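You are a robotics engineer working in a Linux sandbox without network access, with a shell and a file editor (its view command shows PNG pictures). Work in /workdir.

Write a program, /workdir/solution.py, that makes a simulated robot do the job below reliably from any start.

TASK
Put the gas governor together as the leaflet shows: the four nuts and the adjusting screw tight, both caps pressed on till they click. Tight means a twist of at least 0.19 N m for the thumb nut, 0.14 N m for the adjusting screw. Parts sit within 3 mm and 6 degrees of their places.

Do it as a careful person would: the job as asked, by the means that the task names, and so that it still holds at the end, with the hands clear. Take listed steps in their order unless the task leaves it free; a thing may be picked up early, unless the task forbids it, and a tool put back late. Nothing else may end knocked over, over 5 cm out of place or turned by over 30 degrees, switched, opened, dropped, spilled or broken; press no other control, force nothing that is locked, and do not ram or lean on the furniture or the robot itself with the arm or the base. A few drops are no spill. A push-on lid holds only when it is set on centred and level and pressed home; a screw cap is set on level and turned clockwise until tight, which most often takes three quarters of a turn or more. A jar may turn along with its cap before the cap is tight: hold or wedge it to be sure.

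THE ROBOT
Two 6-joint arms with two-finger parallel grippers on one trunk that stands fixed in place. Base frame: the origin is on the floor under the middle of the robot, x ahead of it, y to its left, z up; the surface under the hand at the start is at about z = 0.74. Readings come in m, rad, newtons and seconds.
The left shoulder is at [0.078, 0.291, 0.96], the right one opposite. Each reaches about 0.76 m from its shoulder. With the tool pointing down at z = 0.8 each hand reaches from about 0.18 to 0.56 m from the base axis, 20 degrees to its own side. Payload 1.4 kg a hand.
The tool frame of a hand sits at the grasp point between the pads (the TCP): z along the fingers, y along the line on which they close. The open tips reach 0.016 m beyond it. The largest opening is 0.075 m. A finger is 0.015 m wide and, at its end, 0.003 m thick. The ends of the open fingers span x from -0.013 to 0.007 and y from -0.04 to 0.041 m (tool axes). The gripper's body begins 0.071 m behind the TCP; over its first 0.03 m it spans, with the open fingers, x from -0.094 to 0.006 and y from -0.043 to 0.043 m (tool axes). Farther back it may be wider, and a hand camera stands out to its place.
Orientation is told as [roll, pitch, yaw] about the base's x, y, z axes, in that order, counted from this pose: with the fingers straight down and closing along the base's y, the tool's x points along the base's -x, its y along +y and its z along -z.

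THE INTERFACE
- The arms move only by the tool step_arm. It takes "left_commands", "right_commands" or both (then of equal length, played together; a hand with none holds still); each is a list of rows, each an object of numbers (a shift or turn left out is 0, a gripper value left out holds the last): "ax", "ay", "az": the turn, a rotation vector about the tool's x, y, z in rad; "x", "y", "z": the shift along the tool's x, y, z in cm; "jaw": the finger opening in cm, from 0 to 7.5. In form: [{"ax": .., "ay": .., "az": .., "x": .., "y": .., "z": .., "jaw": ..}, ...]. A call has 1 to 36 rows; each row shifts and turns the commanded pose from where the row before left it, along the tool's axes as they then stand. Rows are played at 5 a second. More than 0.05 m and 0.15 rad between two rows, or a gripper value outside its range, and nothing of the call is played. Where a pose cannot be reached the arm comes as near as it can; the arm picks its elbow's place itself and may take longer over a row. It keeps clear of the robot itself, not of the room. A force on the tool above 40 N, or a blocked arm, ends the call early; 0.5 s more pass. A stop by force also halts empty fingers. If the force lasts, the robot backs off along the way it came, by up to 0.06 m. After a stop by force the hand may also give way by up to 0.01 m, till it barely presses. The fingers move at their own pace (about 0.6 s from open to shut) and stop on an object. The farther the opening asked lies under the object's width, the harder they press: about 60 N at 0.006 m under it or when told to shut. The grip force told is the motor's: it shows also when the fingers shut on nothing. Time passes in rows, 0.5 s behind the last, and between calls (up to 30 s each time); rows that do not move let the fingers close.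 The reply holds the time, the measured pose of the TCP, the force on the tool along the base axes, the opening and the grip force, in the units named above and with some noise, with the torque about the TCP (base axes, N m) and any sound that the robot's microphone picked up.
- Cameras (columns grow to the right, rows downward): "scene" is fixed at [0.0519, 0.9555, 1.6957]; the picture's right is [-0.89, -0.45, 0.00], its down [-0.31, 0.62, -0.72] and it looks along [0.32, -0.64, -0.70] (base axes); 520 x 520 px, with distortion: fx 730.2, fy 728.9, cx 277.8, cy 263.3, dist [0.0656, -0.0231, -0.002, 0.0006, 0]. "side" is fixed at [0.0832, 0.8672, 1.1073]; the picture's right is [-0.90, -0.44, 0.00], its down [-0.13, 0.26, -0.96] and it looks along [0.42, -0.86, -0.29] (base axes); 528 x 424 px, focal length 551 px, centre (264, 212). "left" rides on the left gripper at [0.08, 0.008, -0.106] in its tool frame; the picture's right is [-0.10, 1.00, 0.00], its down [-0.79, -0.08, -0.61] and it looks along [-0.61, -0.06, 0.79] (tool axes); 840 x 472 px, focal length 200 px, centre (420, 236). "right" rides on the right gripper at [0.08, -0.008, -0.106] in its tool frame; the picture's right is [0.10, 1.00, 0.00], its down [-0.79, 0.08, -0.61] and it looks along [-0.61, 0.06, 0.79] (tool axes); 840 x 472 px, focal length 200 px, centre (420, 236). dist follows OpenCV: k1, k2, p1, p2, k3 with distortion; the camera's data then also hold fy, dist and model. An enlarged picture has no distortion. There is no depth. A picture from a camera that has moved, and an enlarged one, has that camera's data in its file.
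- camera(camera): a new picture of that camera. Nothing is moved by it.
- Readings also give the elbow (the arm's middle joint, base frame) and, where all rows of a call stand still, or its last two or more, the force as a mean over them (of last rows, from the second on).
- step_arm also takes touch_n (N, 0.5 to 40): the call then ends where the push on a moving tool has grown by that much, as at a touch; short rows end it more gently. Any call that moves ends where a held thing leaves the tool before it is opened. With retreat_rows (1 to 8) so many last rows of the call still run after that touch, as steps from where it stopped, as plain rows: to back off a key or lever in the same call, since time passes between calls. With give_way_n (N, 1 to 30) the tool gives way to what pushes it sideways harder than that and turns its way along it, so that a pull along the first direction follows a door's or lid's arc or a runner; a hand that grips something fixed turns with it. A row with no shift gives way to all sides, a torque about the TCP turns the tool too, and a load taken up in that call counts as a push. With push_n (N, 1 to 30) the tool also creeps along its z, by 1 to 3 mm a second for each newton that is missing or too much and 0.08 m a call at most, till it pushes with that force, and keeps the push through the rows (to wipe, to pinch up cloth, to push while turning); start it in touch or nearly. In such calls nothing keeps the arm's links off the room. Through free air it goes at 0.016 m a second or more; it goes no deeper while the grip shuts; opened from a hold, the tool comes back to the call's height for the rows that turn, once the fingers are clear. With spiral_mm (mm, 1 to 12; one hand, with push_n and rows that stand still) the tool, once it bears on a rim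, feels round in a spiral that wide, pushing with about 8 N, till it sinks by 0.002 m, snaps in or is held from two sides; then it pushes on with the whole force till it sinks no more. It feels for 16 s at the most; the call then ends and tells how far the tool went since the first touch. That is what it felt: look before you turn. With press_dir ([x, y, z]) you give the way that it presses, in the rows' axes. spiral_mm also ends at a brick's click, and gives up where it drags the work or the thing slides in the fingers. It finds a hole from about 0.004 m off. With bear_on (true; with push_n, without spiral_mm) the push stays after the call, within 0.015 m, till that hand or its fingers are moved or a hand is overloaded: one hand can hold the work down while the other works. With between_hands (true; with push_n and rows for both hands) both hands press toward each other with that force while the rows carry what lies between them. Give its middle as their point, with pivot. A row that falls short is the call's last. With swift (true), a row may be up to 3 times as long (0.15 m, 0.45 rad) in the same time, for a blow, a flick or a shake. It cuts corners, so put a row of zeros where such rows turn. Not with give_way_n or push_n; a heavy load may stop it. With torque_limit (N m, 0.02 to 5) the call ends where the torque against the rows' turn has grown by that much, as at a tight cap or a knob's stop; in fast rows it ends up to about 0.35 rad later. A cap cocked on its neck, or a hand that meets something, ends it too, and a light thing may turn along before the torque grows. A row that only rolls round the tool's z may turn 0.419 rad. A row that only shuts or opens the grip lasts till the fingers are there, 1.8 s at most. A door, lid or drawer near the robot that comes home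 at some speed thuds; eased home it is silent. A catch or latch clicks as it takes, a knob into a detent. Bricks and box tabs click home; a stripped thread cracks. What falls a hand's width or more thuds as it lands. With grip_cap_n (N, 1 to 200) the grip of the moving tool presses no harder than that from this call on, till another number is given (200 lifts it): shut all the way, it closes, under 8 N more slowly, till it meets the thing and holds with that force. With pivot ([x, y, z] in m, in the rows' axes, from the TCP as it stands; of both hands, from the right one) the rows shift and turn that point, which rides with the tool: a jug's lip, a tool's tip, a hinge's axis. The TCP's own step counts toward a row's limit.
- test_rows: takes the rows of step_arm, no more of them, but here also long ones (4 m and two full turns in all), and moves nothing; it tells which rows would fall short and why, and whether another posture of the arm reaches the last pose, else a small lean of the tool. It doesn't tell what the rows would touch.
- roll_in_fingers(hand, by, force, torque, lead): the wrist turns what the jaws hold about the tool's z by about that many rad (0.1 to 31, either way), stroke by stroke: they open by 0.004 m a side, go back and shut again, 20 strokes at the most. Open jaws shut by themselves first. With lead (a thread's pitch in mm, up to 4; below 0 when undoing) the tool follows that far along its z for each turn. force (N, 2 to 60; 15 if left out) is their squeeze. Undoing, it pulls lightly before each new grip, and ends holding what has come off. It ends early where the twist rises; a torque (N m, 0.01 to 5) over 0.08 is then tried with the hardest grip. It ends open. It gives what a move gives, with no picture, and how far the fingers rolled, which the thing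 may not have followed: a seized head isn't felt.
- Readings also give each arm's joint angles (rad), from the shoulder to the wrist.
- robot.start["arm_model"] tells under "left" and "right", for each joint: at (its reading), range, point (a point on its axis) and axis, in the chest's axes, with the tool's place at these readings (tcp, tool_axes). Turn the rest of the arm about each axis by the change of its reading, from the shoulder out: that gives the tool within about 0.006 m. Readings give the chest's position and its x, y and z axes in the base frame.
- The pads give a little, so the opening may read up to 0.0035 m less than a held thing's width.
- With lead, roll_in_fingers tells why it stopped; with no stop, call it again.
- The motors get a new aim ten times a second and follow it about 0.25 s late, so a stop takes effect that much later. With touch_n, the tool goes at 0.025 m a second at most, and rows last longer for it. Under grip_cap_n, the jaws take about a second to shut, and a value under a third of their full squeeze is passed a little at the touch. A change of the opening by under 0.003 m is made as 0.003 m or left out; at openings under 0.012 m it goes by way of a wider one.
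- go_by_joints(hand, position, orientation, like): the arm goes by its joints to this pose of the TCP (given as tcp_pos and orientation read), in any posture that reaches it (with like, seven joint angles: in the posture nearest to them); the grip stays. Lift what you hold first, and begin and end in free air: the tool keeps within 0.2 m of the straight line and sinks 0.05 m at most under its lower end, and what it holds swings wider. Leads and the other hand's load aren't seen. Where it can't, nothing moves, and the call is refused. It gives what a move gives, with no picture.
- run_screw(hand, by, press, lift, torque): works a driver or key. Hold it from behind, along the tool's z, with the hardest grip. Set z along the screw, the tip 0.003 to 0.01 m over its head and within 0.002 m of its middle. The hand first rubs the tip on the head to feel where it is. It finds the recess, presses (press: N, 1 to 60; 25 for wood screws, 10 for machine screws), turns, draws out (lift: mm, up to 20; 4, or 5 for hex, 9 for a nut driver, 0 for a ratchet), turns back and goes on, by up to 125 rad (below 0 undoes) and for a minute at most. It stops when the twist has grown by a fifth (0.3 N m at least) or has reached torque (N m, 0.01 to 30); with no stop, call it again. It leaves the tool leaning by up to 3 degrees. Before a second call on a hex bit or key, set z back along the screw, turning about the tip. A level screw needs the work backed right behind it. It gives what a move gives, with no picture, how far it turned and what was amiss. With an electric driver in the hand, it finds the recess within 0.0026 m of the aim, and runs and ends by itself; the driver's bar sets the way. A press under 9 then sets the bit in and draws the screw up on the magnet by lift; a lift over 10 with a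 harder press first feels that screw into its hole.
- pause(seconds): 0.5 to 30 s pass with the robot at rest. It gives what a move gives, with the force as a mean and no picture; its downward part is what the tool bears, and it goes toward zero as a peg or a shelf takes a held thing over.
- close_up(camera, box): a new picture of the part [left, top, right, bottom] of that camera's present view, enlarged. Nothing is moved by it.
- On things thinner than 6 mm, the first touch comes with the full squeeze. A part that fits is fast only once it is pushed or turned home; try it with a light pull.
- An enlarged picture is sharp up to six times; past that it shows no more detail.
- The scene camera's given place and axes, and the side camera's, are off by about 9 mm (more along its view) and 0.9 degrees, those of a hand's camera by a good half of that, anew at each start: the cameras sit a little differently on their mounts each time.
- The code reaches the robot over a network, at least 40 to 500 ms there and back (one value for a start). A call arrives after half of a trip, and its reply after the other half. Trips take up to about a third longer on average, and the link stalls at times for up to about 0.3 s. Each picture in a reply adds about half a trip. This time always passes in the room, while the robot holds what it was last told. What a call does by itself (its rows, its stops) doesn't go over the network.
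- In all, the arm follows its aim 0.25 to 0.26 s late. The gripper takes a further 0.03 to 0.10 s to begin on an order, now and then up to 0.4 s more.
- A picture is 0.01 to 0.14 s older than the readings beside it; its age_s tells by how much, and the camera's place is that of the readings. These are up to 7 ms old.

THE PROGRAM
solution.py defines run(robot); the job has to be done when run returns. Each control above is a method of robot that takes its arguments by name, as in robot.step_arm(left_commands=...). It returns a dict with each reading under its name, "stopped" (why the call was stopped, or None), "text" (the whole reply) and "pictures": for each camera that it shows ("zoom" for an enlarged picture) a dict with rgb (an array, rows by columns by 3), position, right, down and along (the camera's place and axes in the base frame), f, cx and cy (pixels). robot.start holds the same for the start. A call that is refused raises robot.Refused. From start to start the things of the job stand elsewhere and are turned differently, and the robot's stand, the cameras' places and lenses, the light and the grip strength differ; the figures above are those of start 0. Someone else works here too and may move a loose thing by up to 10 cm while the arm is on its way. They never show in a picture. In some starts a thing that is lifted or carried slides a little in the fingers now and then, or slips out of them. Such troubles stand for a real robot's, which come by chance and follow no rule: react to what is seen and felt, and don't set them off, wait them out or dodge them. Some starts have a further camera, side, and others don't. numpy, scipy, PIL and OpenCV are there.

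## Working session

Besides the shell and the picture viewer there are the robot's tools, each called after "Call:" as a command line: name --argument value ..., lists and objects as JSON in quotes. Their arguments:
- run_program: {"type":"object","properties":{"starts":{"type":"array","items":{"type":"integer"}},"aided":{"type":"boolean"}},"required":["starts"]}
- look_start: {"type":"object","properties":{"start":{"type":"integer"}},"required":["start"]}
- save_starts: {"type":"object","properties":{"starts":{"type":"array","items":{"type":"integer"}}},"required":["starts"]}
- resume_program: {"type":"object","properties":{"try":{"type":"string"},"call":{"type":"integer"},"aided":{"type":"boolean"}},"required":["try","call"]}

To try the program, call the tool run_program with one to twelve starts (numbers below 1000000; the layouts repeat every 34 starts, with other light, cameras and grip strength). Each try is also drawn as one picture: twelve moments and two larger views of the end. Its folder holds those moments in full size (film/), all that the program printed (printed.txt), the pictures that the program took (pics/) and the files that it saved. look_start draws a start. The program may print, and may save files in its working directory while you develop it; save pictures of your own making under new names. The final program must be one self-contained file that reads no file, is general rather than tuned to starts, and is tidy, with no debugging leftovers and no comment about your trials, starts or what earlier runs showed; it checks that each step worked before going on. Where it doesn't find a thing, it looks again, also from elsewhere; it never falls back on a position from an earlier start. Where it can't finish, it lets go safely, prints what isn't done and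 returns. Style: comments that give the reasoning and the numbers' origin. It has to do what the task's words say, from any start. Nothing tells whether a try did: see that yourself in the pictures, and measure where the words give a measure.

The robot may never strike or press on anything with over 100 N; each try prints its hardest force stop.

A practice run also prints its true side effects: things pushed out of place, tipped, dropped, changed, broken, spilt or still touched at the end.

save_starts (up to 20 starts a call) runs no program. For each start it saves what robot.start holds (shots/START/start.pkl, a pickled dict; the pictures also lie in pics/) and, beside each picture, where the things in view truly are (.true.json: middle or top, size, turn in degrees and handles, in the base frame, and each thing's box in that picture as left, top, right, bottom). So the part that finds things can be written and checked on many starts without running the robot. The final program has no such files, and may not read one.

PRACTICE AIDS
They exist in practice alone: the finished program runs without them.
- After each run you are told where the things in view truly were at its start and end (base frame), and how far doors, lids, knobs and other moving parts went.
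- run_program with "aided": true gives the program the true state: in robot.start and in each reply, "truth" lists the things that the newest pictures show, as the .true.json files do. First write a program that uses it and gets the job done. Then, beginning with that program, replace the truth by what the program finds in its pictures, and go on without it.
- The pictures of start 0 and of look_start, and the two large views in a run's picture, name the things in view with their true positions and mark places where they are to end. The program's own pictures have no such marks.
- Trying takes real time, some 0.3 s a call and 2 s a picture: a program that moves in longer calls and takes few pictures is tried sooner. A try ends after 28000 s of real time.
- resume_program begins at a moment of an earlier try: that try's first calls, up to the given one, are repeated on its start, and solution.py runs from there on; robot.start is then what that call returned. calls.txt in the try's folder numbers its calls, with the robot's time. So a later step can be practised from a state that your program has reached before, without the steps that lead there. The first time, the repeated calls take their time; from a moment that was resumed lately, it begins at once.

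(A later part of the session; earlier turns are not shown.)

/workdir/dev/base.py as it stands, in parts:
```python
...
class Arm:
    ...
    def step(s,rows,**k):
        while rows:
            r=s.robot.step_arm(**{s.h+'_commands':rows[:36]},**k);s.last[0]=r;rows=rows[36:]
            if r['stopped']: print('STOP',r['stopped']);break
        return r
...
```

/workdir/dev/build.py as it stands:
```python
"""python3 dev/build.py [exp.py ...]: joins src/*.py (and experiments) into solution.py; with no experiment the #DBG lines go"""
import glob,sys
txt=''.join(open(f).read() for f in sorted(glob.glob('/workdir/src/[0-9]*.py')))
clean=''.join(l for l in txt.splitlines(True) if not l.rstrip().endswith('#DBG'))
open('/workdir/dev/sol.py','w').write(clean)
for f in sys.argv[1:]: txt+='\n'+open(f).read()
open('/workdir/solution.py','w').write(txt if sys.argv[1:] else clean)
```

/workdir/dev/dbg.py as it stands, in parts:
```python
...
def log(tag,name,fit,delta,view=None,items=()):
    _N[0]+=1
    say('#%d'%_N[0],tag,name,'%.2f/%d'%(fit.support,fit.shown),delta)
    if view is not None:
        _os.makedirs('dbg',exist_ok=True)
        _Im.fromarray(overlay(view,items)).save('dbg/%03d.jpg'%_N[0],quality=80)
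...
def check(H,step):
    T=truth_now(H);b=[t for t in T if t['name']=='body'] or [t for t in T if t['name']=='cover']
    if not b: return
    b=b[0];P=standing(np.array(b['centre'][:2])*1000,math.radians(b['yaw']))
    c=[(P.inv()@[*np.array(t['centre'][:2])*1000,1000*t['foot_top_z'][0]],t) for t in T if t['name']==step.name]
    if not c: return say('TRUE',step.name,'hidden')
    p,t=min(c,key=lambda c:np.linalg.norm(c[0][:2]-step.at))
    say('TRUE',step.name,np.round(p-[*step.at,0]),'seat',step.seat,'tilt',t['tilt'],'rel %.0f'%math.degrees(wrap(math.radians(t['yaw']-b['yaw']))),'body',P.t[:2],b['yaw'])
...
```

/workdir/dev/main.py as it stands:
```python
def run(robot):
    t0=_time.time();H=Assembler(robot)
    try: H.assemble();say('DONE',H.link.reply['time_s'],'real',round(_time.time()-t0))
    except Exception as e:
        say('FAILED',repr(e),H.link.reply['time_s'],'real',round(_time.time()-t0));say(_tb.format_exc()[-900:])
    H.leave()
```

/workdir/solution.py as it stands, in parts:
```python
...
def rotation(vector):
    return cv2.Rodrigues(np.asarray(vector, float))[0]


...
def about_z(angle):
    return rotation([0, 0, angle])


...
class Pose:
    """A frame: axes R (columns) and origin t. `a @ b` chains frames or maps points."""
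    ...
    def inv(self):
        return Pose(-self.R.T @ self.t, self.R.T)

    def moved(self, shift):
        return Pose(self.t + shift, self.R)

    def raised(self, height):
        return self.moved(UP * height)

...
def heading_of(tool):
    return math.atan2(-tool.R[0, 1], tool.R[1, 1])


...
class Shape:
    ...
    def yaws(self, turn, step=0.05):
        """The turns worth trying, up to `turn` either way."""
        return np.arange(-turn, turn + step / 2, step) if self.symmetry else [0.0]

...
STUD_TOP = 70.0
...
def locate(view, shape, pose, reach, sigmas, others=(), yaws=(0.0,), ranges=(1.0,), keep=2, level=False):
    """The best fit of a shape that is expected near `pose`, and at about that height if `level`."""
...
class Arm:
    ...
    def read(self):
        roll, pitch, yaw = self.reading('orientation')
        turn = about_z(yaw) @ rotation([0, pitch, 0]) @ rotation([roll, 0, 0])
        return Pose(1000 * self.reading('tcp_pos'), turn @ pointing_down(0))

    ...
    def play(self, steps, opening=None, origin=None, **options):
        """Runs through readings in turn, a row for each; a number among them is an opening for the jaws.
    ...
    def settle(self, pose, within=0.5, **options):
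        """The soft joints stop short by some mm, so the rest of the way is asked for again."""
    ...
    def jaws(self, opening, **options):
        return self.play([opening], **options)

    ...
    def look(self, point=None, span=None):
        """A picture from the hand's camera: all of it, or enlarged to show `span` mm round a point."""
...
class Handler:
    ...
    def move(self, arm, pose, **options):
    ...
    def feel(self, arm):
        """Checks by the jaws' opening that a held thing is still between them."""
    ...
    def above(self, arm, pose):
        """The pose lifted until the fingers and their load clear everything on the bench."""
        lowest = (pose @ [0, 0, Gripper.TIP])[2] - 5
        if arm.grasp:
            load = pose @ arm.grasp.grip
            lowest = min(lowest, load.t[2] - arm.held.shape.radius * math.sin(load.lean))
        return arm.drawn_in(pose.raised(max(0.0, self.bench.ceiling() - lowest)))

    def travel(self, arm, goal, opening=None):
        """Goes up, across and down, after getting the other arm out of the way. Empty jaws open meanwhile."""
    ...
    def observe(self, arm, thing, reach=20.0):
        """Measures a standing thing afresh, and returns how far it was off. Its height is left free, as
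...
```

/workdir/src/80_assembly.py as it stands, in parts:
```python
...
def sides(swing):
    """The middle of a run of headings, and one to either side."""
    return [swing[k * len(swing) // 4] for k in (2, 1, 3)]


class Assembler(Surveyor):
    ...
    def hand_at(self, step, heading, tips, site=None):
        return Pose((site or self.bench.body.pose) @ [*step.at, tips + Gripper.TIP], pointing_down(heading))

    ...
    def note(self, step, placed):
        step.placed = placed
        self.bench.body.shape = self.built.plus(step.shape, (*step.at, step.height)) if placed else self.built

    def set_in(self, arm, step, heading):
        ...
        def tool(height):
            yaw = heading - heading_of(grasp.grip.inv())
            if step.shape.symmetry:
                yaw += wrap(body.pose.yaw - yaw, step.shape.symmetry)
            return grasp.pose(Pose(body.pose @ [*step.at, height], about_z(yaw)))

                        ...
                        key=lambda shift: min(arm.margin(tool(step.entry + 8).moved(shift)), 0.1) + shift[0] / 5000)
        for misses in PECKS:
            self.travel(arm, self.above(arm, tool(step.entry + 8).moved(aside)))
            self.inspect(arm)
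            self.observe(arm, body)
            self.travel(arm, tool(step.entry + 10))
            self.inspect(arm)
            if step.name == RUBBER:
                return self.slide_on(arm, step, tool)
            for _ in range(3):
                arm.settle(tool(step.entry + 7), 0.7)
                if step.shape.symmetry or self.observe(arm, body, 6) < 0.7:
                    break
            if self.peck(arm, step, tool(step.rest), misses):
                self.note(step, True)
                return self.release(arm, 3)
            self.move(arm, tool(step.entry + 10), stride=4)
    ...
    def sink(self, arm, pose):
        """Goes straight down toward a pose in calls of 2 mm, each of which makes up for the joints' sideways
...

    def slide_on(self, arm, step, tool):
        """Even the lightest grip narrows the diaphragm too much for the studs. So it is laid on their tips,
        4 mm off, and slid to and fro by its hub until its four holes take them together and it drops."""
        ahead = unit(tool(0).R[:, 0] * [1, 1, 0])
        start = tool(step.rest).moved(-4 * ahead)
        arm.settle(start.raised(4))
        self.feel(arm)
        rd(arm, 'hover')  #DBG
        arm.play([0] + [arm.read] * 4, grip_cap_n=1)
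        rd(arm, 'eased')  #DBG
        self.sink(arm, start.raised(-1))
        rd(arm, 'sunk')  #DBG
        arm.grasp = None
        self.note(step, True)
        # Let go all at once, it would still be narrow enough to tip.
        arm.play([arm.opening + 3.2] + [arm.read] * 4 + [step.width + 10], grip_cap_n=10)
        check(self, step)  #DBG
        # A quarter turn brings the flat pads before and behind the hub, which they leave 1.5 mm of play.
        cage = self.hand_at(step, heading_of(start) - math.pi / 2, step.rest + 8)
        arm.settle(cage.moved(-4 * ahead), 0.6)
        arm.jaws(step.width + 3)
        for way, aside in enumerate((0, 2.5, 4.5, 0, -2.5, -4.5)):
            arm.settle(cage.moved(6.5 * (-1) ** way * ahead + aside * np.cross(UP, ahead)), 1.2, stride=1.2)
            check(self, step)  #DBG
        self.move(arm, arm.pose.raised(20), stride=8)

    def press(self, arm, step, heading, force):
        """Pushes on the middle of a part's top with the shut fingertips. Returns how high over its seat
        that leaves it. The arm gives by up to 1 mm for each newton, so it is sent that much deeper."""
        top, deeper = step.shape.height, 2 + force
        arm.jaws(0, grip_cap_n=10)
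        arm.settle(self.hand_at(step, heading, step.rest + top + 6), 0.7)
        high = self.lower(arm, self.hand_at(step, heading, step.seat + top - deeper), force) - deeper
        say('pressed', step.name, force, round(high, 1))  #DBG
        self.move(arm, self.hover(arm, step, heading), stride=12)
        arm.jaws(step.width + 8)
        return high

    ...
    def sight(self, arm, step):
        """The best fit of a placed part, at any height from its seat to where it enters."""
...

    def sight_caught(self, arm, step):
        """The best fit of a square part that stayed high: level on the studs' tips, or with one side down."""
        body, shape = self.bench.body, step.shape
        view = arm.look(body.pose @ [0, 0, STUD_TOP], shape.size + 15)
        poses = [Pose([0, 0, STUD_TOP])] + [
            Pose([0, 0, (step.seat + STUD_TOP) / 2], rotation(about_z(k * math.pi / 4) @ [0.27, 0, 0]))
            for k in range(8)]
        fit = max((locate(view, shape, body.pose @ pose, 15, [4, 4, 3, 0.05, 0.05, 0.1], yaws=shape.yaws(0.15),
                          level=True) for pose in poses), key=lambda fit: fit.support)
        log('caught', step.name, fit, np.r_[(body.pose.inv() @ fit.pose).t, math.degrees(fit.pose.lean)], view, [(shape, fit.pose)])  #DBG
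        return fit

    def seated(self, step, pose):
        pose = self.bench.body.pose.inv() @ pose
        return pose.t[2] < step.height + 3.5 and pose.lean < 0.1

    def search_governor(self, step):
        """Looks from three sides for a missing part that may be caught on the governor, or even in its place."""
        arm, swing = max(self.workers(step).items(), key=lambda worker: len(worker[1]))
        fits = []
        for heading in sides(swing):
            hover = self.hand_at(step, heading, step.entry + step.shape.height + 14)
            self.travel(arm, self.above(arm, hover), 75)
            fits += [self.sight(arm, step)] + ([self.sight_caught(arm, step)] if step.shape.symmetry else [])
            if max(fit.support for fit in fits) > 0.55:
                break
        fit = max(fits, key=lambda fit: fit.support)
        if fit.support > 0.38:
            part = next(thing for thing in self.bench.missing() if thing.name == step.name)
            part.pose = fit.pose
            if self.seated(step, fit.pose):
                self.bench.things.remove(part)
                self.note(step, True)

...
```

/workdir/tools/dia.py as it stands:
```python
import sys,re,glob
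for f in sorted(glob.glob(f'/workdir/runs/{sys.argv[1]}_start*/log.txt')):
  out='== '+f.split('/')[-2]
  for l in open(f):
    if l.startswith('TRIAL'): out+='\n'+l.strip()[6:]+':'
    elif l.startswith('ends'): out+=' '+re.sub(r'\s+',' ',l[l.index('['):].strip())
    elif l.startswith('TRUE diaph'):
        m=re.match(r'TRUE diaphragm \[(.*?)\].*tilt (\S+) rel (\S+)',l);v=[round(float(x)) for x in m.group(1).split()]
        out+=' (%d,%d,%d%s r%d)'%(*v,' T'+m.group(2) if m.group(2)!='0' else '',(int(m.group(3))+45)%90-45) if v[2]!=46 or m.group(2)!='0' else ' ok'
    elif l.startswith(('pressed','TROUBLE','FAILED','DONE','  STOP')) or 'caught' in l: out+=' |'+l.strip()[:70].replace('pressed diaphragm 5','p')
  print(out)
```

```bash
cd /workdir; python3 tools/dia.py 040 | cut -c1-420; grep -hE " (hover|eased|sunk) " runs/040_start*/log.txt | awk '{printf "%s %s %s; ", $3,$(NF-1),$NF; if($3=="sunk")print ""}' | head -30
```

```text
== 040_start1
ring .5: [-0.26 0.02 -1.63] [0 0] [-0.40 0.62 -1.34] [0 0]
diaphragm (0, 0): (4,1,70 r0) ok ok ok ok ok ok |p 0.2 ok
diaphragm (3, 0): (4,2,70 r0) (-4,3,70 r0) ok ok ok ok ok |p 1.7 ok
diaphragm (-3, 0): (5,-2,70 r0) (-5,-2,70 r0) (1,-2,68 T2 r1) ok ok ok ok |p 1.0 ok
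diaphragm (2, 0): (4,3,70 r0) (-6,4,70 r1) (5,2,70 r3) ok ok ok ok |p 0.8 ok
diaphragm (-2, 1): (4,-2,70 r1) (-2,0,46 T11 r0) (-2,0,46 T11 r0) (-2,0,46 T11 r0) (-2,0,46 T11 r0) (-2,0,46 T11 r0) (-2,0,46 T11 r0) |p 0.8 ok
diaphragm (0, 0): (5,0,70 r0) ok ok ok ok ok ok |p 0.8 ok |DONE
== 040_start13
ring .5: [ 0.79 -1.12 14.23] [0 0] [ 1.06 -0.50 -1.83] [0.80 0.00] [-0.17 0.09 -1.49] [0 0]
diaphragm (0, 0): (3,0,70 r0) ok ok ok ok ok ok |p -0.2 ok
diaphragm (3, 0): (-3,6,70 r0) (-2,-1,70 r0) ok ok ok ok ok |p -0.4 ok
diaphragm (-3, 0): (4,4,70 r0) (4,-2,70 r0) (4,3,70 r0) (5,-3,70 r0) (4,4,70 r0) (5,-3,70 r0) (4,3,70 r0) |p 22.9 |TROUBLE the diaphragm does not sit right 893.7 |TROUBLE the body is not where it was 896.6 |TROUBLE not found: body, diaphragm 1101.6 |FAILED Trouble('not found: body, diaphragm')
== 040_start14
ring .5: [-0.75 0.61 -2.31] [0 0] [ 0.34 -0.78 -1.47] [0 0]
diaphragm (0, 0): (4,0,70 r-1) ok ok ok ok ok ok |p -0.3 ok
diaphragm (3, 0): (3,2,70 r0) ok ok ok ok ok ok |p 0.3 ok
diaphragm (-3, 0): (4,-3,70 r-1) (-4,-4,70 r-1) (7,-4,70 r-1) (-6,-5,70 r-1) (5,-4,70 r-1) (-4,-4,70 r-1) (5,-4,70 r-1) |p 22.1 |TROUBLE the diaphragm does not sit right 685.5 |TROUBLE the body is not where it was 687.8 |TROUBLE not found: body, diaphragm 871.3 |FAILED Trouble('not found: body, diaphragm')
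== 040_start3
ring .5: [ 0.01 0.18 -1.96] [0 0] [ 0.31 0.67 -1.02] [0 0]
diaphragm (0, 0): (4,4,70 r0) (3,-2,70 r0) (4,4,70 r0) (4,-4,70 r1) (4,3,70 r2) (3,-2,70 r2) (1,2,69 T1 r0) |p -0.0 ok
diaphragm (3, 0): (1,9,70 r0) ok ok ok ok ok ok |p 0.3 ok
diaphragm (-3, 0): (3,-1,70 r0) ok ok ok ok ok ok |p -0.3 ok
diaphragm (2, 0): (2,4,70 r-1) (2,-2,70 r-2) (0,3,70 r-2) ok ok ok ok |p -0.2 ok
diaphragm (-2, 1): (2,0,70 r1) ok ok ok ok ok ok |p 0.3 ok
diaphragm (0, 0): (2,2,70 r0) ok ok ok ok ok ok |p 0.7 ok |DONE
hover w22.8 g4; eased w22.8 g4; sunk w22.8 g5; 
hover w22.1 g6; eased w22.1 g5; sunk tool changed; 
hover w22.1 g6; eased w22.1 g5; sunk w22.3 g5; 
hover w24.5 g2; eased w24.5 g2; sunk w24.5 g2; 
hover w22.8 g4; eased w22.8 g4; sunk w22.8 g4; 
hover w23.0 g4; eased w23.0 g5; sunk tool changed; 
hover w23.6 g3; eased w23.6 g4; sunk w23.6 g4; 
hover w21.8 g6; eased w22.1 g6; sunk w22.3 g5; 
hover w23.9 g3; eased w23.9 g3; sunk w23.9 g3; 
hover w21.7 g5; eased w21.9 g5; sunk tool changed; 
hover w22.0 g6; eased w22.2 g5; sunk w22.4 g5; 
hover w23.4 g4; eased w23.4 g4; sunk w23.4 g4; 
hover w23.7 g3; eased w23.7 g3; sunk w23.7 g3; 
hover w21.8 g7; eased w21.8 g5; sunk w22.2 g6; 
hover w24.4 g3; eased w24.4 g2; sunk w24.4 g3; 
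hover w22.9 g5; eased w22.9 g4; sunk w22.9 g5; 
hover w23.7 g3; eased w23.7 g4; sunk w23.7 g4; 
hover w23.3 g4; eased w23.3 g4; sunk tool changed; 
```

```bash
cd /workdir && python3 - <<'EOF'
p='src/80_assembly.py';s=open(p).read()
a=s.index("    def slide_on(self");b=s.index("    def press(self")
s=s[:a]+'''    def lay_on_studs(self, arm, step, pose):
        """Even the lightest grip narrows the diaphragm too much for the studs. So it is laid on their tips,
        4 mm off, and then slid on."""
        heading = heading_of(pose)
        start = pose.moved(4 * about_z(heading)[:, 0])
        arm.settle(start.raised(4))
        self.feel(arm)
        self.sink(arm, start.raised(-1))
        part, arm.grasp = arm.held, None
        part.pose = self.bench.body.pose.raised(STUD_TOP)
        self.bench.things.append(part)
        # Let go all at once, it would still be narrow enough to tip.
        arm.play([arm.opening + 3.2] + [arm.read] * 4 + [step.width + 12])
        check(self, step)  #DBG
        for _ in range(4):
            self.move(arm, self.hand_at(step, heading_of(arm.pose), step.rest + 30), stride=8)
            arm.settle(self.hover(arm, step, heading), 1.5)
            self.observe(arm, self.bench.body, 6)
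            fit = self.sight_square(arm, step, [Pose([0, 0, STUD_TOP])], 0.01)
            if fit.support < 0.45:
                break
            self.slide_on(arm, step, heading, fit.pose.t - self.bench.body.pose.t)
        self.bench.things.remove(part)
        self.note(step, True)

    def slide_on(self, arm, step, heading, offset):
        """The flat pads push the diaphragm's hub only the way they close. They first centre it sideways, and
        after a quarter turn take it past the middle, where its four holes meet the studs together."""
        ahead = about_z(heading)[:, 0]
        along = offset @ ahead
        cage = self.hand_at(step, heading, step.rest + 8)
        arm.settle(cage.moved(along * ahead), stride=6)
        arm.play([step.width + 0.5, arm.read, step.width + 12], grip_cap_n=10)
        check(self, step)  #DBG
        cage = self.hand_at(step, heading - math.pi / 2, step.rest + 8)
        arm.settle(cage.moved(along * ahead), 0.8)
        arm.jaws(step.width + 3)
        arm.settle(cage.moved(-math.copysign(6, along) * ahead), 1.2, stride=1.2)
        arm.jaws(step.width + 12)
        check(self, step)  #DBG

'''+s[b:]
s=s.replace("return self.slide_on(arm, step, tool)","return self.lay_on_studs(arm, step, tool(step.rest))")
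a=s.index("    def sight_caught(self");b=s.index("    def seated(self")
s=s[:a]+'''    def sight_square(self, arm, step, poses, doubt):
        """The best fit of a square part near these poses in the body's frame; it may lean by `doubt` more."""
        body, shape = self.bench.body, step.shape
        view = arm.look(body.pose @ [0, 0, STUD_TOP], shape.size + 15)
        sigmas = [4, 4, 40 * doubt, doubt, doubt, 0.1]
        fit = max((locate(view, shape, body.pose @ pose, 15, sigmas, yaws=shape.yaws(0.15), level=True)
                   for pose in poses), key=lambda fit: fit.support)
        log('caught', step.name, fit, np.r_[(body.pose.inv() @ fit.pose).t, math.degrees(fit.pose.lean)], view, [(shape, fit.pose)])  #DBG
        return fit

'''+s[b:]
s=s.replace('''        fits = []
        for heading in sides(swing):
            hover = self.hand_at(step, heading, step.entry + step.shape.height + 14)
            self.travel(arm, self.above(arm, hover), 75)
            fits += [self.sight(arm, step)] + ([self.sight_caught(arm, step)] if step.shape.symmetry else [])
            if max(fit.support for fit in fits) > 0.55:
''','''        # A square part lies on its seat, on the studs' tips, or on both: 24 mm over 88 mm is 0.27 rad.
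        poses = [Pose([0, 0, step.seat]), Pose([0, 0, STUD_TOP])] + [
            Pose([0, 0, (step.seat + STUD_TOP) / 2], rotation(about_z(k * math.pi / 4) @ [0.27, 0, 0]))
            for k in range(8)]
        fits = []
        for heading in sides(swing):
            self.travel(arm, self.above(arm, self.hand_at(step, heading, step.entry + step.shape.height + 14)), 75)
            fits.append(self.sight_square(arm, step, poses, 0.06) if step.shape.symmetry else self.sight(arm, step))
            if fits[-1].support > 0.55:
''')
open(p,'w').write(s)
p='tools/dia.py';s=open(p).read()
s=s.replace("""    elif l.startswith(('pressed'""","""    elif ' caught ' in l: out+=' c'+re.sub(r'\\s+',' ',l[l.index('phragm')+7:].strip())
    elif l.startswith(('pressed'""")
open(p,'w').write(s)
EOF
python3 dev/build.py dev/dbg.py dev/e14.py && python3 -c "import ast;ast.parse(open('solution.py').read())"; sed -n 1,12p dev/e14.py
```

```text
def run(robot):
    H=Assembler(robot);H.steps=H.steps;body=H.bench.body
    do0=H.do;obs0=H.observe;ERR=[None]
    def obs(arm,thing,reach=20.0):
        r=obs0(arm,thing,reach)
        if thing is body and ERR[0] is not None and arm.held:
            side=unit(arm.pose.R[:,1]*[1,1,0]);body.pose=Pose(body.pose.t+side*ERR[0][0],about_z(math.radians(ERR[0][1]))@body.pose.R)
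        return r
    H.observe=obs
    class Done(Exception): pass
    def do(step):
        if step.name=='filter ring' and not step.placed:
```

Call:
run_program --starts '[13,3,14,12]' --aided true

```text
start 13: the program ran to its end; ended at 1490 s after 1037 calls; force stops 0; side effects: none; picture: runs/041_start13/film.png
truly, at the start (base frame, m): governor body middle [0.478, 0.166, 0.775], turned -88.0 degrees; filter ring middle [0.519, 0.513, 0.756], turned -24.0 degrees; valve spindle middle [0.37, 0.118, 0.762], turned 70.0 degrees; diaphragm middle [0.511, 0.352, 0.75], turned 106.0 degrees; spring middle [0.376, 0.395, 0.759], turned -82.0 degrees; spring button middle [0.283, 0.371, 0.747], turned 105.0 degrees; governor cover middle [0.543, -0.047, 0.775], turned 145.0 degrees; thumb nut middle [0.353, -0.008, 0.746], turned 119.0 degrees; thumb nut middle [0.292, 0.29, 0.746], turned 25.0 degrees; thumb nut middle [0.287, -0.157, 0.746], turned -101.0 degrees; thumb nut middle [0.266, 0.026, 0.746], turned -104.0 degrees; adjusting screw middle [0.623, 0.154, 0.752], turned -80.0 degrees; dust cap middle [0.552, -0.172, 0.753], turned 116.0 degrees; test point cap middle [0.425, 0.295, 0.749], turned 168.0 degrees
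truly, at the end (base frame, m): governor body middle [0.434, 0.195, 0.775], turned -15.0 degrees; filter ring middle [0.434, 0.195, 0.768], turned -68.0 degrees; valve spindle middle [0.434, 0.195, 0.774], turned 87.0 degrees; diaphragm middle [0.411, 0.521, 0.75], turned -147.0 degrees; spring middle [0.376, 0.395, 0.759], turned -82.0 degrees; spring button middle [0.283, 0.371, 0.747], turned 105.0 degrees; governor cover middle [0.543, -0.047, 0.775], turned 145.0 degrees; thumb nut middle [0.353, -0.008, 0.746], turned 119.0 degrees; thumb nut middle [0.292, 0.29, 0.746], turned 25.0 degrees; thumb nut middle [0.287, -0.157, 0.746], turned -101.0 degrees; thumb nut middle [0.266, 0.026, 0.746], turned -104.0 degrees; adjusting screw middle [0.623, 0.154, 0.752], turned -80.0 degrees; dust cap middle [0.552, -0.172, 0.753], turned 116.0 degrees; test point cap middle [0.425, 0.295, 0.749], turned 168.0 degrees; swirl disc middle [0.445, 0.82, 0.791], turned -90.0 degrees; swirl disc rest middle [0.445, 0.82, 0.745], turned -90.0 degrees

start 3: the program ran to its end; ended at 1220 s after 916 calls; force stops 0; side effects: none; picture: runs/041_start3/film.png
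truly, at the start (base frame, m): governor body middle [0.286, 0.168, 0.775], turned -34.0 degrees; filter ring middle [0.269, 0.288, 0.756], turned -76.0 degrees; valve spindle middle [0.391, 0.477, 0.762], turned -64.0 degrees; diaphragm middle [0.535, 0.479, 0.75], turned -93.0 degrees; spring middle [0.409, 0.367, 0.759], turned 169.0 degrees; spring button middle [0.241, 0.422, 0.747], turned 63.0 degrees; governor cover middle [0.477, 0.014, 0.775], turned -76.0 degrees; thumb nut middle [0.348, -0.048, 0.746], turned -141.0 degrees; thumb nut middle [0.252, 0.028, 0.746], turned -143.0 degrees; thumb nut middle [0.385, 0.019, 0.746], turned 170.0 degrees; thumb nut middle [0.516, 0.191, 0.746], turned 91.0 degrees; adjusting screw middle [0.288, -0.164, 0.752], turned -101.0 degrees; dust cap middle [0.461, -0.099, 0.753], turned -160.0 degrees; test point cap middle [0.465, 0.348, 0.749], turned 155.0 degrees; governor leaflet middle [0.697, 0.181, 0.873], turned -88.0 degrees
truly, at the end (base frame, m): governor body middle [0.34, 0.171, 0.775], turned -25.0 degrees; filter ring middle [0.34, 0.171, 0.768], turned -157.0 degrees; valve spindle middle [0.339, 0.171, 0.774], turned -119.0 degrees; diaphragm middle [0.352, 0.487, 0.75], turned -56.0 degrees; spring middle [0.409, 0.367, 0.759], turned 169.0 degrees; spring button middle [0.241, 0.422, 0.747], turned 63.0 degrees; governor cover middle [0.477, 0.014, 0.775], turned -76.0 degrees; thumb nut middle [0.348, -0.048, 0.746], turned -141.0 degrees; thumb nut middle [0.252, 0.028, 0.746], turned -143.0 degrees; thumb nut middle [0.385, 0.019, 0.746], turned 170.0 degrees; thumb nut middle [0.516, 0.191, 0.746], turned 91.0 degrees; adjusting screw middle [0.288, -0.164, 0.752], turned -101.0 degrees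; dust cap middle [0.461, -0.099, 0.753], turned -160.0 degrees; test point cap middle [0.465, 0.348, 0.749], turned 155.0 degrees; swirl disc middle [0.395, 0.82, 0.791], turned -90.0 degrees; swirl disc rest middle [0.395, 0.82, 0.745], turned -90.0 degrees

start 14: the program ran to its end; ended at 1167 s after 1001 calls; force stops 0; side effects: none; picture: runs/041_start14/film.png
truly, at the start (base frame, m): governor body middle [0.602, 0.126, 0.775], turned -39.0 degrees; filter ring middle [0.383, 0.338, 0.756], turned -31.0 degrees; valve spindle middle [0.499, 0.297, 0.762], turned 8.0 degrees; diaphragm middle [0.42, -0.057, 0.75], turned 17.0 degrees; spring middle [0.438, 0.185, 0.759], turned -165.0 degrees; spring button middle [0.532, -0.018, 0.747], turned -67.0 degrees; governor cover middle [0.575, -0.167, 0.775], turned -67.0 degrees; thumb nut middle [0.718, -0.31, 0.746], turned 104.0 degrees; thumb nut middle [0.442, 0.038, 0.746], turned 16.0 degrees; thumb nut middle [0.443, -0.292, 0.746], turned 98.0 degrees; thumb nut middle [0.661, -0.057, 0.746], turned 104.0 degrees; adjusting screw middle [0.382, -0.248, 0.752], turned -111.0 degrees; dust cap middle [0.555, -0.333, 0.753], turned -40.0 degrees; test point cap middle [0.341, 0.098, 0.749], turned 78.0 degrees; swirl disc middle [0.545, 0.62, 0.791], turned -90.0 degrees; swirl disc rest middle [0.545, 0.62, 0.745], turned -90.0 degrees
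truly, at the end (base frame, m): governor body middle [0.397, 0.46, 0.775], turned 26.0 degrees; filter ring middle [0.396, 0.459, 0.768], turned -18.0 degrees; valve spindle middle [0.397, 0.46, 0.774], turned 62.0 degrees; diaphragm middle [0.472, 0.31, 0.75], turned -179.0 degrees; spring middle [0.438, 0.185, 0.759], turned -165.0 degrees; spring button middle [0.532, -0.018, 0.747], turned -67.0 degrees; governor cover middle [0.575, -0.167, 0.775], turned -67.0 degrees; thumb nut middle [0.718, -0.31, 0.746], turned 104.0 degrees; thumb nut middle [0.442, 0.038, 0.746], turned 16.0 degrees; thumb nut middle [0.443, -0.292, 0.746], turned 98.0 degrees; thumb nut middle [0.661, -0.057, 0.746], turned 104.0 degrees; adjusting screw middle [0.382, -0.248, 0.752], turned -111.0 degrees; dust cap middle [0.555, -0.333, 0.753], turned -40.0 degrees; test point cap middle [0.341, 0.098, 0.749], turned 78.0 degrees; swirl disc middle [0.545, 0.62, 0.791], turned -90.0 degrees; swirl disc rest middle [0.545, 0.62, 0.745], turned -90.0 degrees

start 12: the program ran to its end; ended at 1416 s after 1076 calls; force stops 0; side effects: none; picture: runs/041_start12/film.png
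truly, at the start (base frame, m): governor body middle [0.656, 0.026, 0.775], turned -71.0 degrees; filter ring middle [0.474, 0.124, 0.756], turned 72.0 degrees; valve spindle middle [0.577, 0.228, 0.762], turned -171.0 degrees; diaphragm middle [0.341, 0.329, 0.75], turned -129.0 degrees; spring middle [0.338, 0.103, 0.759], turned -164.0 degrees; spring button middle [0.515, 0.297, 0.747], turned -172.0 degrees; governor cover middle [0.405, -0.046, 0.775], turned 111.0 degrees; thumb nut middle [0.45, 0.265, 0.746], turned -46.0 degrees; thumb nut middle [0.303, 0.037, 0.746], turned -55.0 degrees; thumb nut middle [0.484, -0.14, 0.746], turned -119.0 degrees; thumb nut middle [0.575, -0.071, 0.746], turned -49.0 degrees; adjusting screw middle [0.663, -0.168, 0.752], turned -19.0 degrees; dust cap middle [0.598, -0.145, 0.753], turned 148.0 degrees; test point cap middle [0.223, 0.21, 0.749], turned -58.0 degrees
truly, at the end (base frame, m): governor body middle [0.363, -0.007, 0.775], turned 0.0 degrees; filter ring middle [0.363, -0.006, 0.768], turned 46.0 degrees; valve spindle middle [0.363, -0.006, 0.774], turned 145.0 degrees; diaphragm middle [0.455, 0.147, 0.75], turned -20.0 degrees; spring middle [0.338, 0.103, 0.759], turned -164.0 degrees; spring button middle [0.515, 0.297, 0.747], turned -172.0 degrees; governor cover middle [0.592, -0.256, 0.775], turned 79.0 degrees; thumb nut middle [0.45, 0.265, 0.746], turned -46.0 degrees; thumb nut middle [0.262, 0.07, 0.746], turned -103.0 degrees; thumb nut middle [0.484, -0.14, 0.746], turned -119.0 degrees; thumb nut middle [0.575, -0.071, 0.746], turned -49.0 degrees; adjusting screw middle [0.663, -0.168, 0.752], turned -19.0 degrees; dust cap middle [0.598, -0.145, 0.753], turned 148.0 degrees;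 test point cap middle [0.223, 0.21, 0.749], turned -58.0 degrees; governor leaflet middle [0.697, 0.324, 0.873], turned -47.0 degrees
```

```bash
cd /workdir; python3 tools/dia.py 041 | cut -c1-520 | sed 's/\.\([0-9]\)[0-9]/.\1/g'
```

```text
== 041_start12 |STOP t326 stopped in row 7 (left hand): the held thing left the tool;  |TROUBLE the body is not in the fingers 327.5
ring .5: [-0.2 0.0 -2.5] [0 0] [-0.2 0.1 -1.5] [0 0]
diaphragm (0, 0): ok c0.1/323 [-9.6 0.8 69.9 0.3] |p 0.9 ok
diaphragm (3, 0): (2,4,70 r0) c0.6/313 [ 2.2 4.0 69.6 0.2] (2,2,70 r0) ok c0.1/328 [-9.5 0.9 69.8 0.8] |p -0.2 ok
diaphragm (-3, 0): (3,-2,70 r0) c0.6/308 [ 2.5 -2.1 69.6 0.2] (3,-1,70 r0) ok c0.1/322 [-9.6 1.3 69.9 0.6] |p -0.3 ok
diaphragm (2, 0): (2,2,70 r0) c0.7/307 [ 2.3 2.0 69.6 0.1] (2,1,70 r0) ok c0.1/320 [-9.6 0.8 69.7 0.1] |p -0.4 ok
diaphragm (-2, 1): (4,-1,70 r1) c0.6/306 [ 3.9 -1.2 69.6 0.2] (4,-1,70 r1) ok c0.1/323 [-9.7 0.9 69.8 0.1] |p 0.1 ok
diaphragm (0, 0): (3,0,70 r0) c0.6/305 [ 3.2 0.7 69.5 0.1] (3,0,70 r0) ok c0.1/323 [-9.6 1.5 69.8 0.2] |p -0.2 ok |DONE
== 041_start13 |TROUBLE the filter ring is not where it was 291.2
ring .5: [-0.0 0.2 -1.8] [0 0] [-0.1 0.1 -1.7] [0 0]
diaphragm (0, 0): (2,1,70 r0) c0.6/314 [ 2.5 0.5 69.5 0.1] (2,0,70 r0) ok c0.1/334 [-11.3 -2.0 69.7 0.2] |p -0.8 ok
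diaphragm (3, 0): (-2,4,70 r0) c0.6/314 [-1.8 4.2 69.7 0.3] (-1,4,70 r0) ok c0.1/330 [-2.7 -9.5 69.8 0.1] |p -0.0 ok
diaphragm (-3, 0): (4,4,70 r0) c0.6/315 [ 4.0 3.9 69.8 0.2] (1,3,70 r0) ok c0.1/331 [-2.6 -9.7 69.7 0.3] |p 0.3 ok
diaphragm (2, 0): (-2,4,70 r0) c0.6/315 [-1.7 4.2 69.8 0.3] (-1,4,70 r0) ok c0.1/329 [-0.9 -9.8 69.8 0.5] |p -0.1 ok
diaphragm (-2, 1): (3,4,70 r1) c0.6/310 [ 3.4 4.2 69.8 0.3] (1,4,70 r1) ok c0.1/326 [-1.2 -9.6 70.0 0.2] |p 0.2 ok
diaphragm (0, 0): (1,5,70 r0) c0.6/310 [ 0.7 5.2 69.8 0.2] (1,5,70 r0) ok c0.1/331 [-1.3 -9.8 69.9 0.2] |p 0.2 ok |DONE
== 041_start14 |TROUBLE the filter ring is not where it was 229.2
ring .5: [-0.9 -0.5 14.1] [0 0] [ 1.2 0.2 -2.1] [0.8 0.0] [-0.2 0.0 -0.6] [0 0]
diaphragm (0, 0): (3,2,70 r-1) c0.6/322 [ 3.5 1.7 69.6 0.5] (3,2,70 r-1) ok c0.1/336 [-11.7 -0.9 69.9 0.0] |p -0.7 ok
diaphragm (3, 0): (5,3,70 r0) c0.6/319 [ 4.8 2.7 69.7 0.5] (4,2,70 r0) (-4,2,70 r2) c0.6/326 [-4.0 1.0 69.8 0.6] (-4,2,70 r2) (4,1,70 r2) c0.6/323 [ 4.7 0.8 69.5 0.5] (4,1,70 r2) (-2,-1,45 T11 r-1) c0.2/323 [-4.0 -1.5 69.6 0.2] |p -0.2 ok
diaphragm (-3, 0): (3,-4,70 r-1) c0.6/320 [ 2.8 -4.1 69.3 0.6] (3,-1,70 r-1) ok c0.1/336 [-11.6 1.1 69.9 0.2] |p 0.1 ok
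diaphragm (2, 0): (4,1,70 r-1) c0.6/319 [ 4.2 0.5 69.6 0.5] (4,0,70 r-1) ok c0.1/331 [-11.7 1.3 69.8 0.8] |p -1.0 ok
diaphragm (-2, 1): (3,-3,70 r1) c0.6/320 [ 3.7 -2.9 69.3 0.5] (3,-1,70 r1) ok c0.1/330 [-11.6 1.2 69.9 0.6] |p -0.5 ok
diaphragm (0, 0): (5,-1,70 r0) c0.6/319 [ 4.8 -1.6 69.5 0.6] (4,-1,70 r0) ok c0.1/336 [-11.5 1.6 69.8 1.1] |p 0.6 ok |DONE
== 041_start3
ring .5: [-0.2 0.5 -2.3] [0 0] [-0.3 1.1 -0.0] [0 0]
diaphragm (0, 0): (5,6,70 r1) c0.6/318 [ 5.2 5.1 70.0 0.3] (3,6,70 r1) (2,-5,70 r2) c0.6/323 [ 2.3 -4.5 69.9 0.3] (1,-4,70 r2) ok c0.1/324 [-2.0 -9.7 69.9 0.3] |p 0.9 ok
diaphragm (3, 0): (1,5,70 r1) c0.6/309 [ 1.5 4.8 69.9 0.3] (1,5,70 r1) ok c0.1/322 [ 0.7 -9.7 69.9 0.1] |p 1.4 ok
diaphragm (-3, 0): (3,-1,70 r0) c0.6/307 [ 1.9 -1.3 69.5 0.4] (2,0,70 r0) ok c0.1/326 [-9.9 1.0 70.0 0.2] |p 0.5 ok
diaphragm (2, 0): (3,6,70 r1) c0.7/308 [ 3.2 6.0 70.0 0.3] (2,6,70 r1) ok c0.1/322 [-1.0 -9.0 69.3 0.2] |p 1.6 ok
diaphragm (-2, 1): (8,6,46 T18 r0) c0.2/319 [ 5.2 1.3 69.7 0.2] |p 14.4 |TROUBLE the diaphragm does not sit right 1077.9 c0.7/332 [12.1 6.5 61.4 18.4]
diaphragm (0, 0): ok c0.1/323 [-11.1 0.8 69.9 0.4] |p 0.1 ok |DONE
```

```bash
cd /workdir && grep -n -B14 -A10 "TROUBLE the body is not in" runs/041_start12/log.txt | cut -c1-190; python3 - <<'EOF'
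p='src/80_assembly.py';s=open(p).read()
s=s.replace('''        ahead = about_z(heading)[:, 0]
        along = offset @ ahead
        cage = self.hand_at(step, heading, step.rest + 8)
        arm.settle(cage.moved(along * ahead), stride=6)
''','''        ahead, left, _ = about_z(heading).T
        along = offset @ ahead
        cage = self.hand_at(step, heading, step.rest + 8)
        # The rubber and the arm give by 1 mm before it slides.
        arm.settle(cage.moved(along * ahead - np.clip(offset @ left / 2, -1, 1) * left), stride=6)
''')
open(p,'w').write(s)
EOF
python3 dev/build.py dev/dbg.py dev/main.py
```

```text
48-t275 l lower p [301.71  35.97 759.63] F [-0.40  1.40 -0.10] w36.0 g0 
49-t278 l shut p [301.04  35.74 761.63] F [-0.70  0.40 -0.10] w22.9 g28 
50-#37 inspect thumb nut 0.68/121 [-0.08 -0.13 -0.43 -0.04  0.59  0.00]
51-#38 inspect thumb nut 0.74/121 [ 0.19  0.03 -0.22 -0.02  0.24  0.00]
52-t292 l lower p [260.21  69.71 761.19] F [ 0.40 -1.10  1.40] w22.9 g28 stopped in row 8 (left hand): the force on the tool changed 
53-t294 l lower p [259.93  69.64 761.28] F [ 1.30 -0.50  0.50] w22.9 g28 stopped in row 4 (left hand): the force on the tool changed 
54-#39 observe thumb nut 0.75/156 [-0.17 -0.26  1.02]
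55-site [360.00  -8.00 740.00] 0 left 48 34 []
56-#40 observe body 0.75/475 [ 3.68 -0.48  1.80]
57-#41 observe body 0.74/458 [ 0.30 -0.87 -0.36]
58-t318 l lower p [624.07  17.48 783.94] F [-0.20 -0.70  0.40] w45.9 g0 
59-t321 l shut p [625.44  16.10 783.13] F [-4.80  1.90  1.70] w33.9 g59 
60-#42 inspect body 0.64/354 [-0.11 -0.34  1.68  0.85 -1.56  0.46]
61-  STOP t326 stopped in row 7 (left hand): the held thing left the tool; the commanded pose is now the measured one
62:TROUBLE the body is not in the fingers 327.5
63-#43 examine body 0.80/518 [634.99  31.25 741.14   0.27   0.80]
64-surveyed 388.5 [('filter ring', [473.0, 121.0]), ('valve spindle', [579.0, 226.0]), ('diaphragm', [340.0, 328.0]), ('spring', [337.0, 102.0]), ('spring button', [516.0, 296.0]), ('thumb n
65-site [360.00  -8.00 740.00] 0 left 43 34 []
66-#44 observe body 0.78/476 [3.07 1.73 1.31]
67-#45 observe body 0.76/468 [ 0.14 -0.52  0.65]
68-t408 l lower p [604.95  25.93 786.50] F [-3.00  1.30  0.70] w46.1 g0 
69-t409 l lower p [605.44  26.12 783.99] F [ 0.70 -0.10  1.10] w46.1 g0 
70-t412 l shut p [604.43  26.14 784.02] F [-2.20  0.60  0.00] w33.4 g60 
71-#46 inspect body 0.70/365 [ 0.20 -0.58  1.07  0.21 -0.85  0.15]
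72-#47 inspect body 0.62/373 [ 0.22 -0.17  0.44  0.33 -0.03 -0.27]
```

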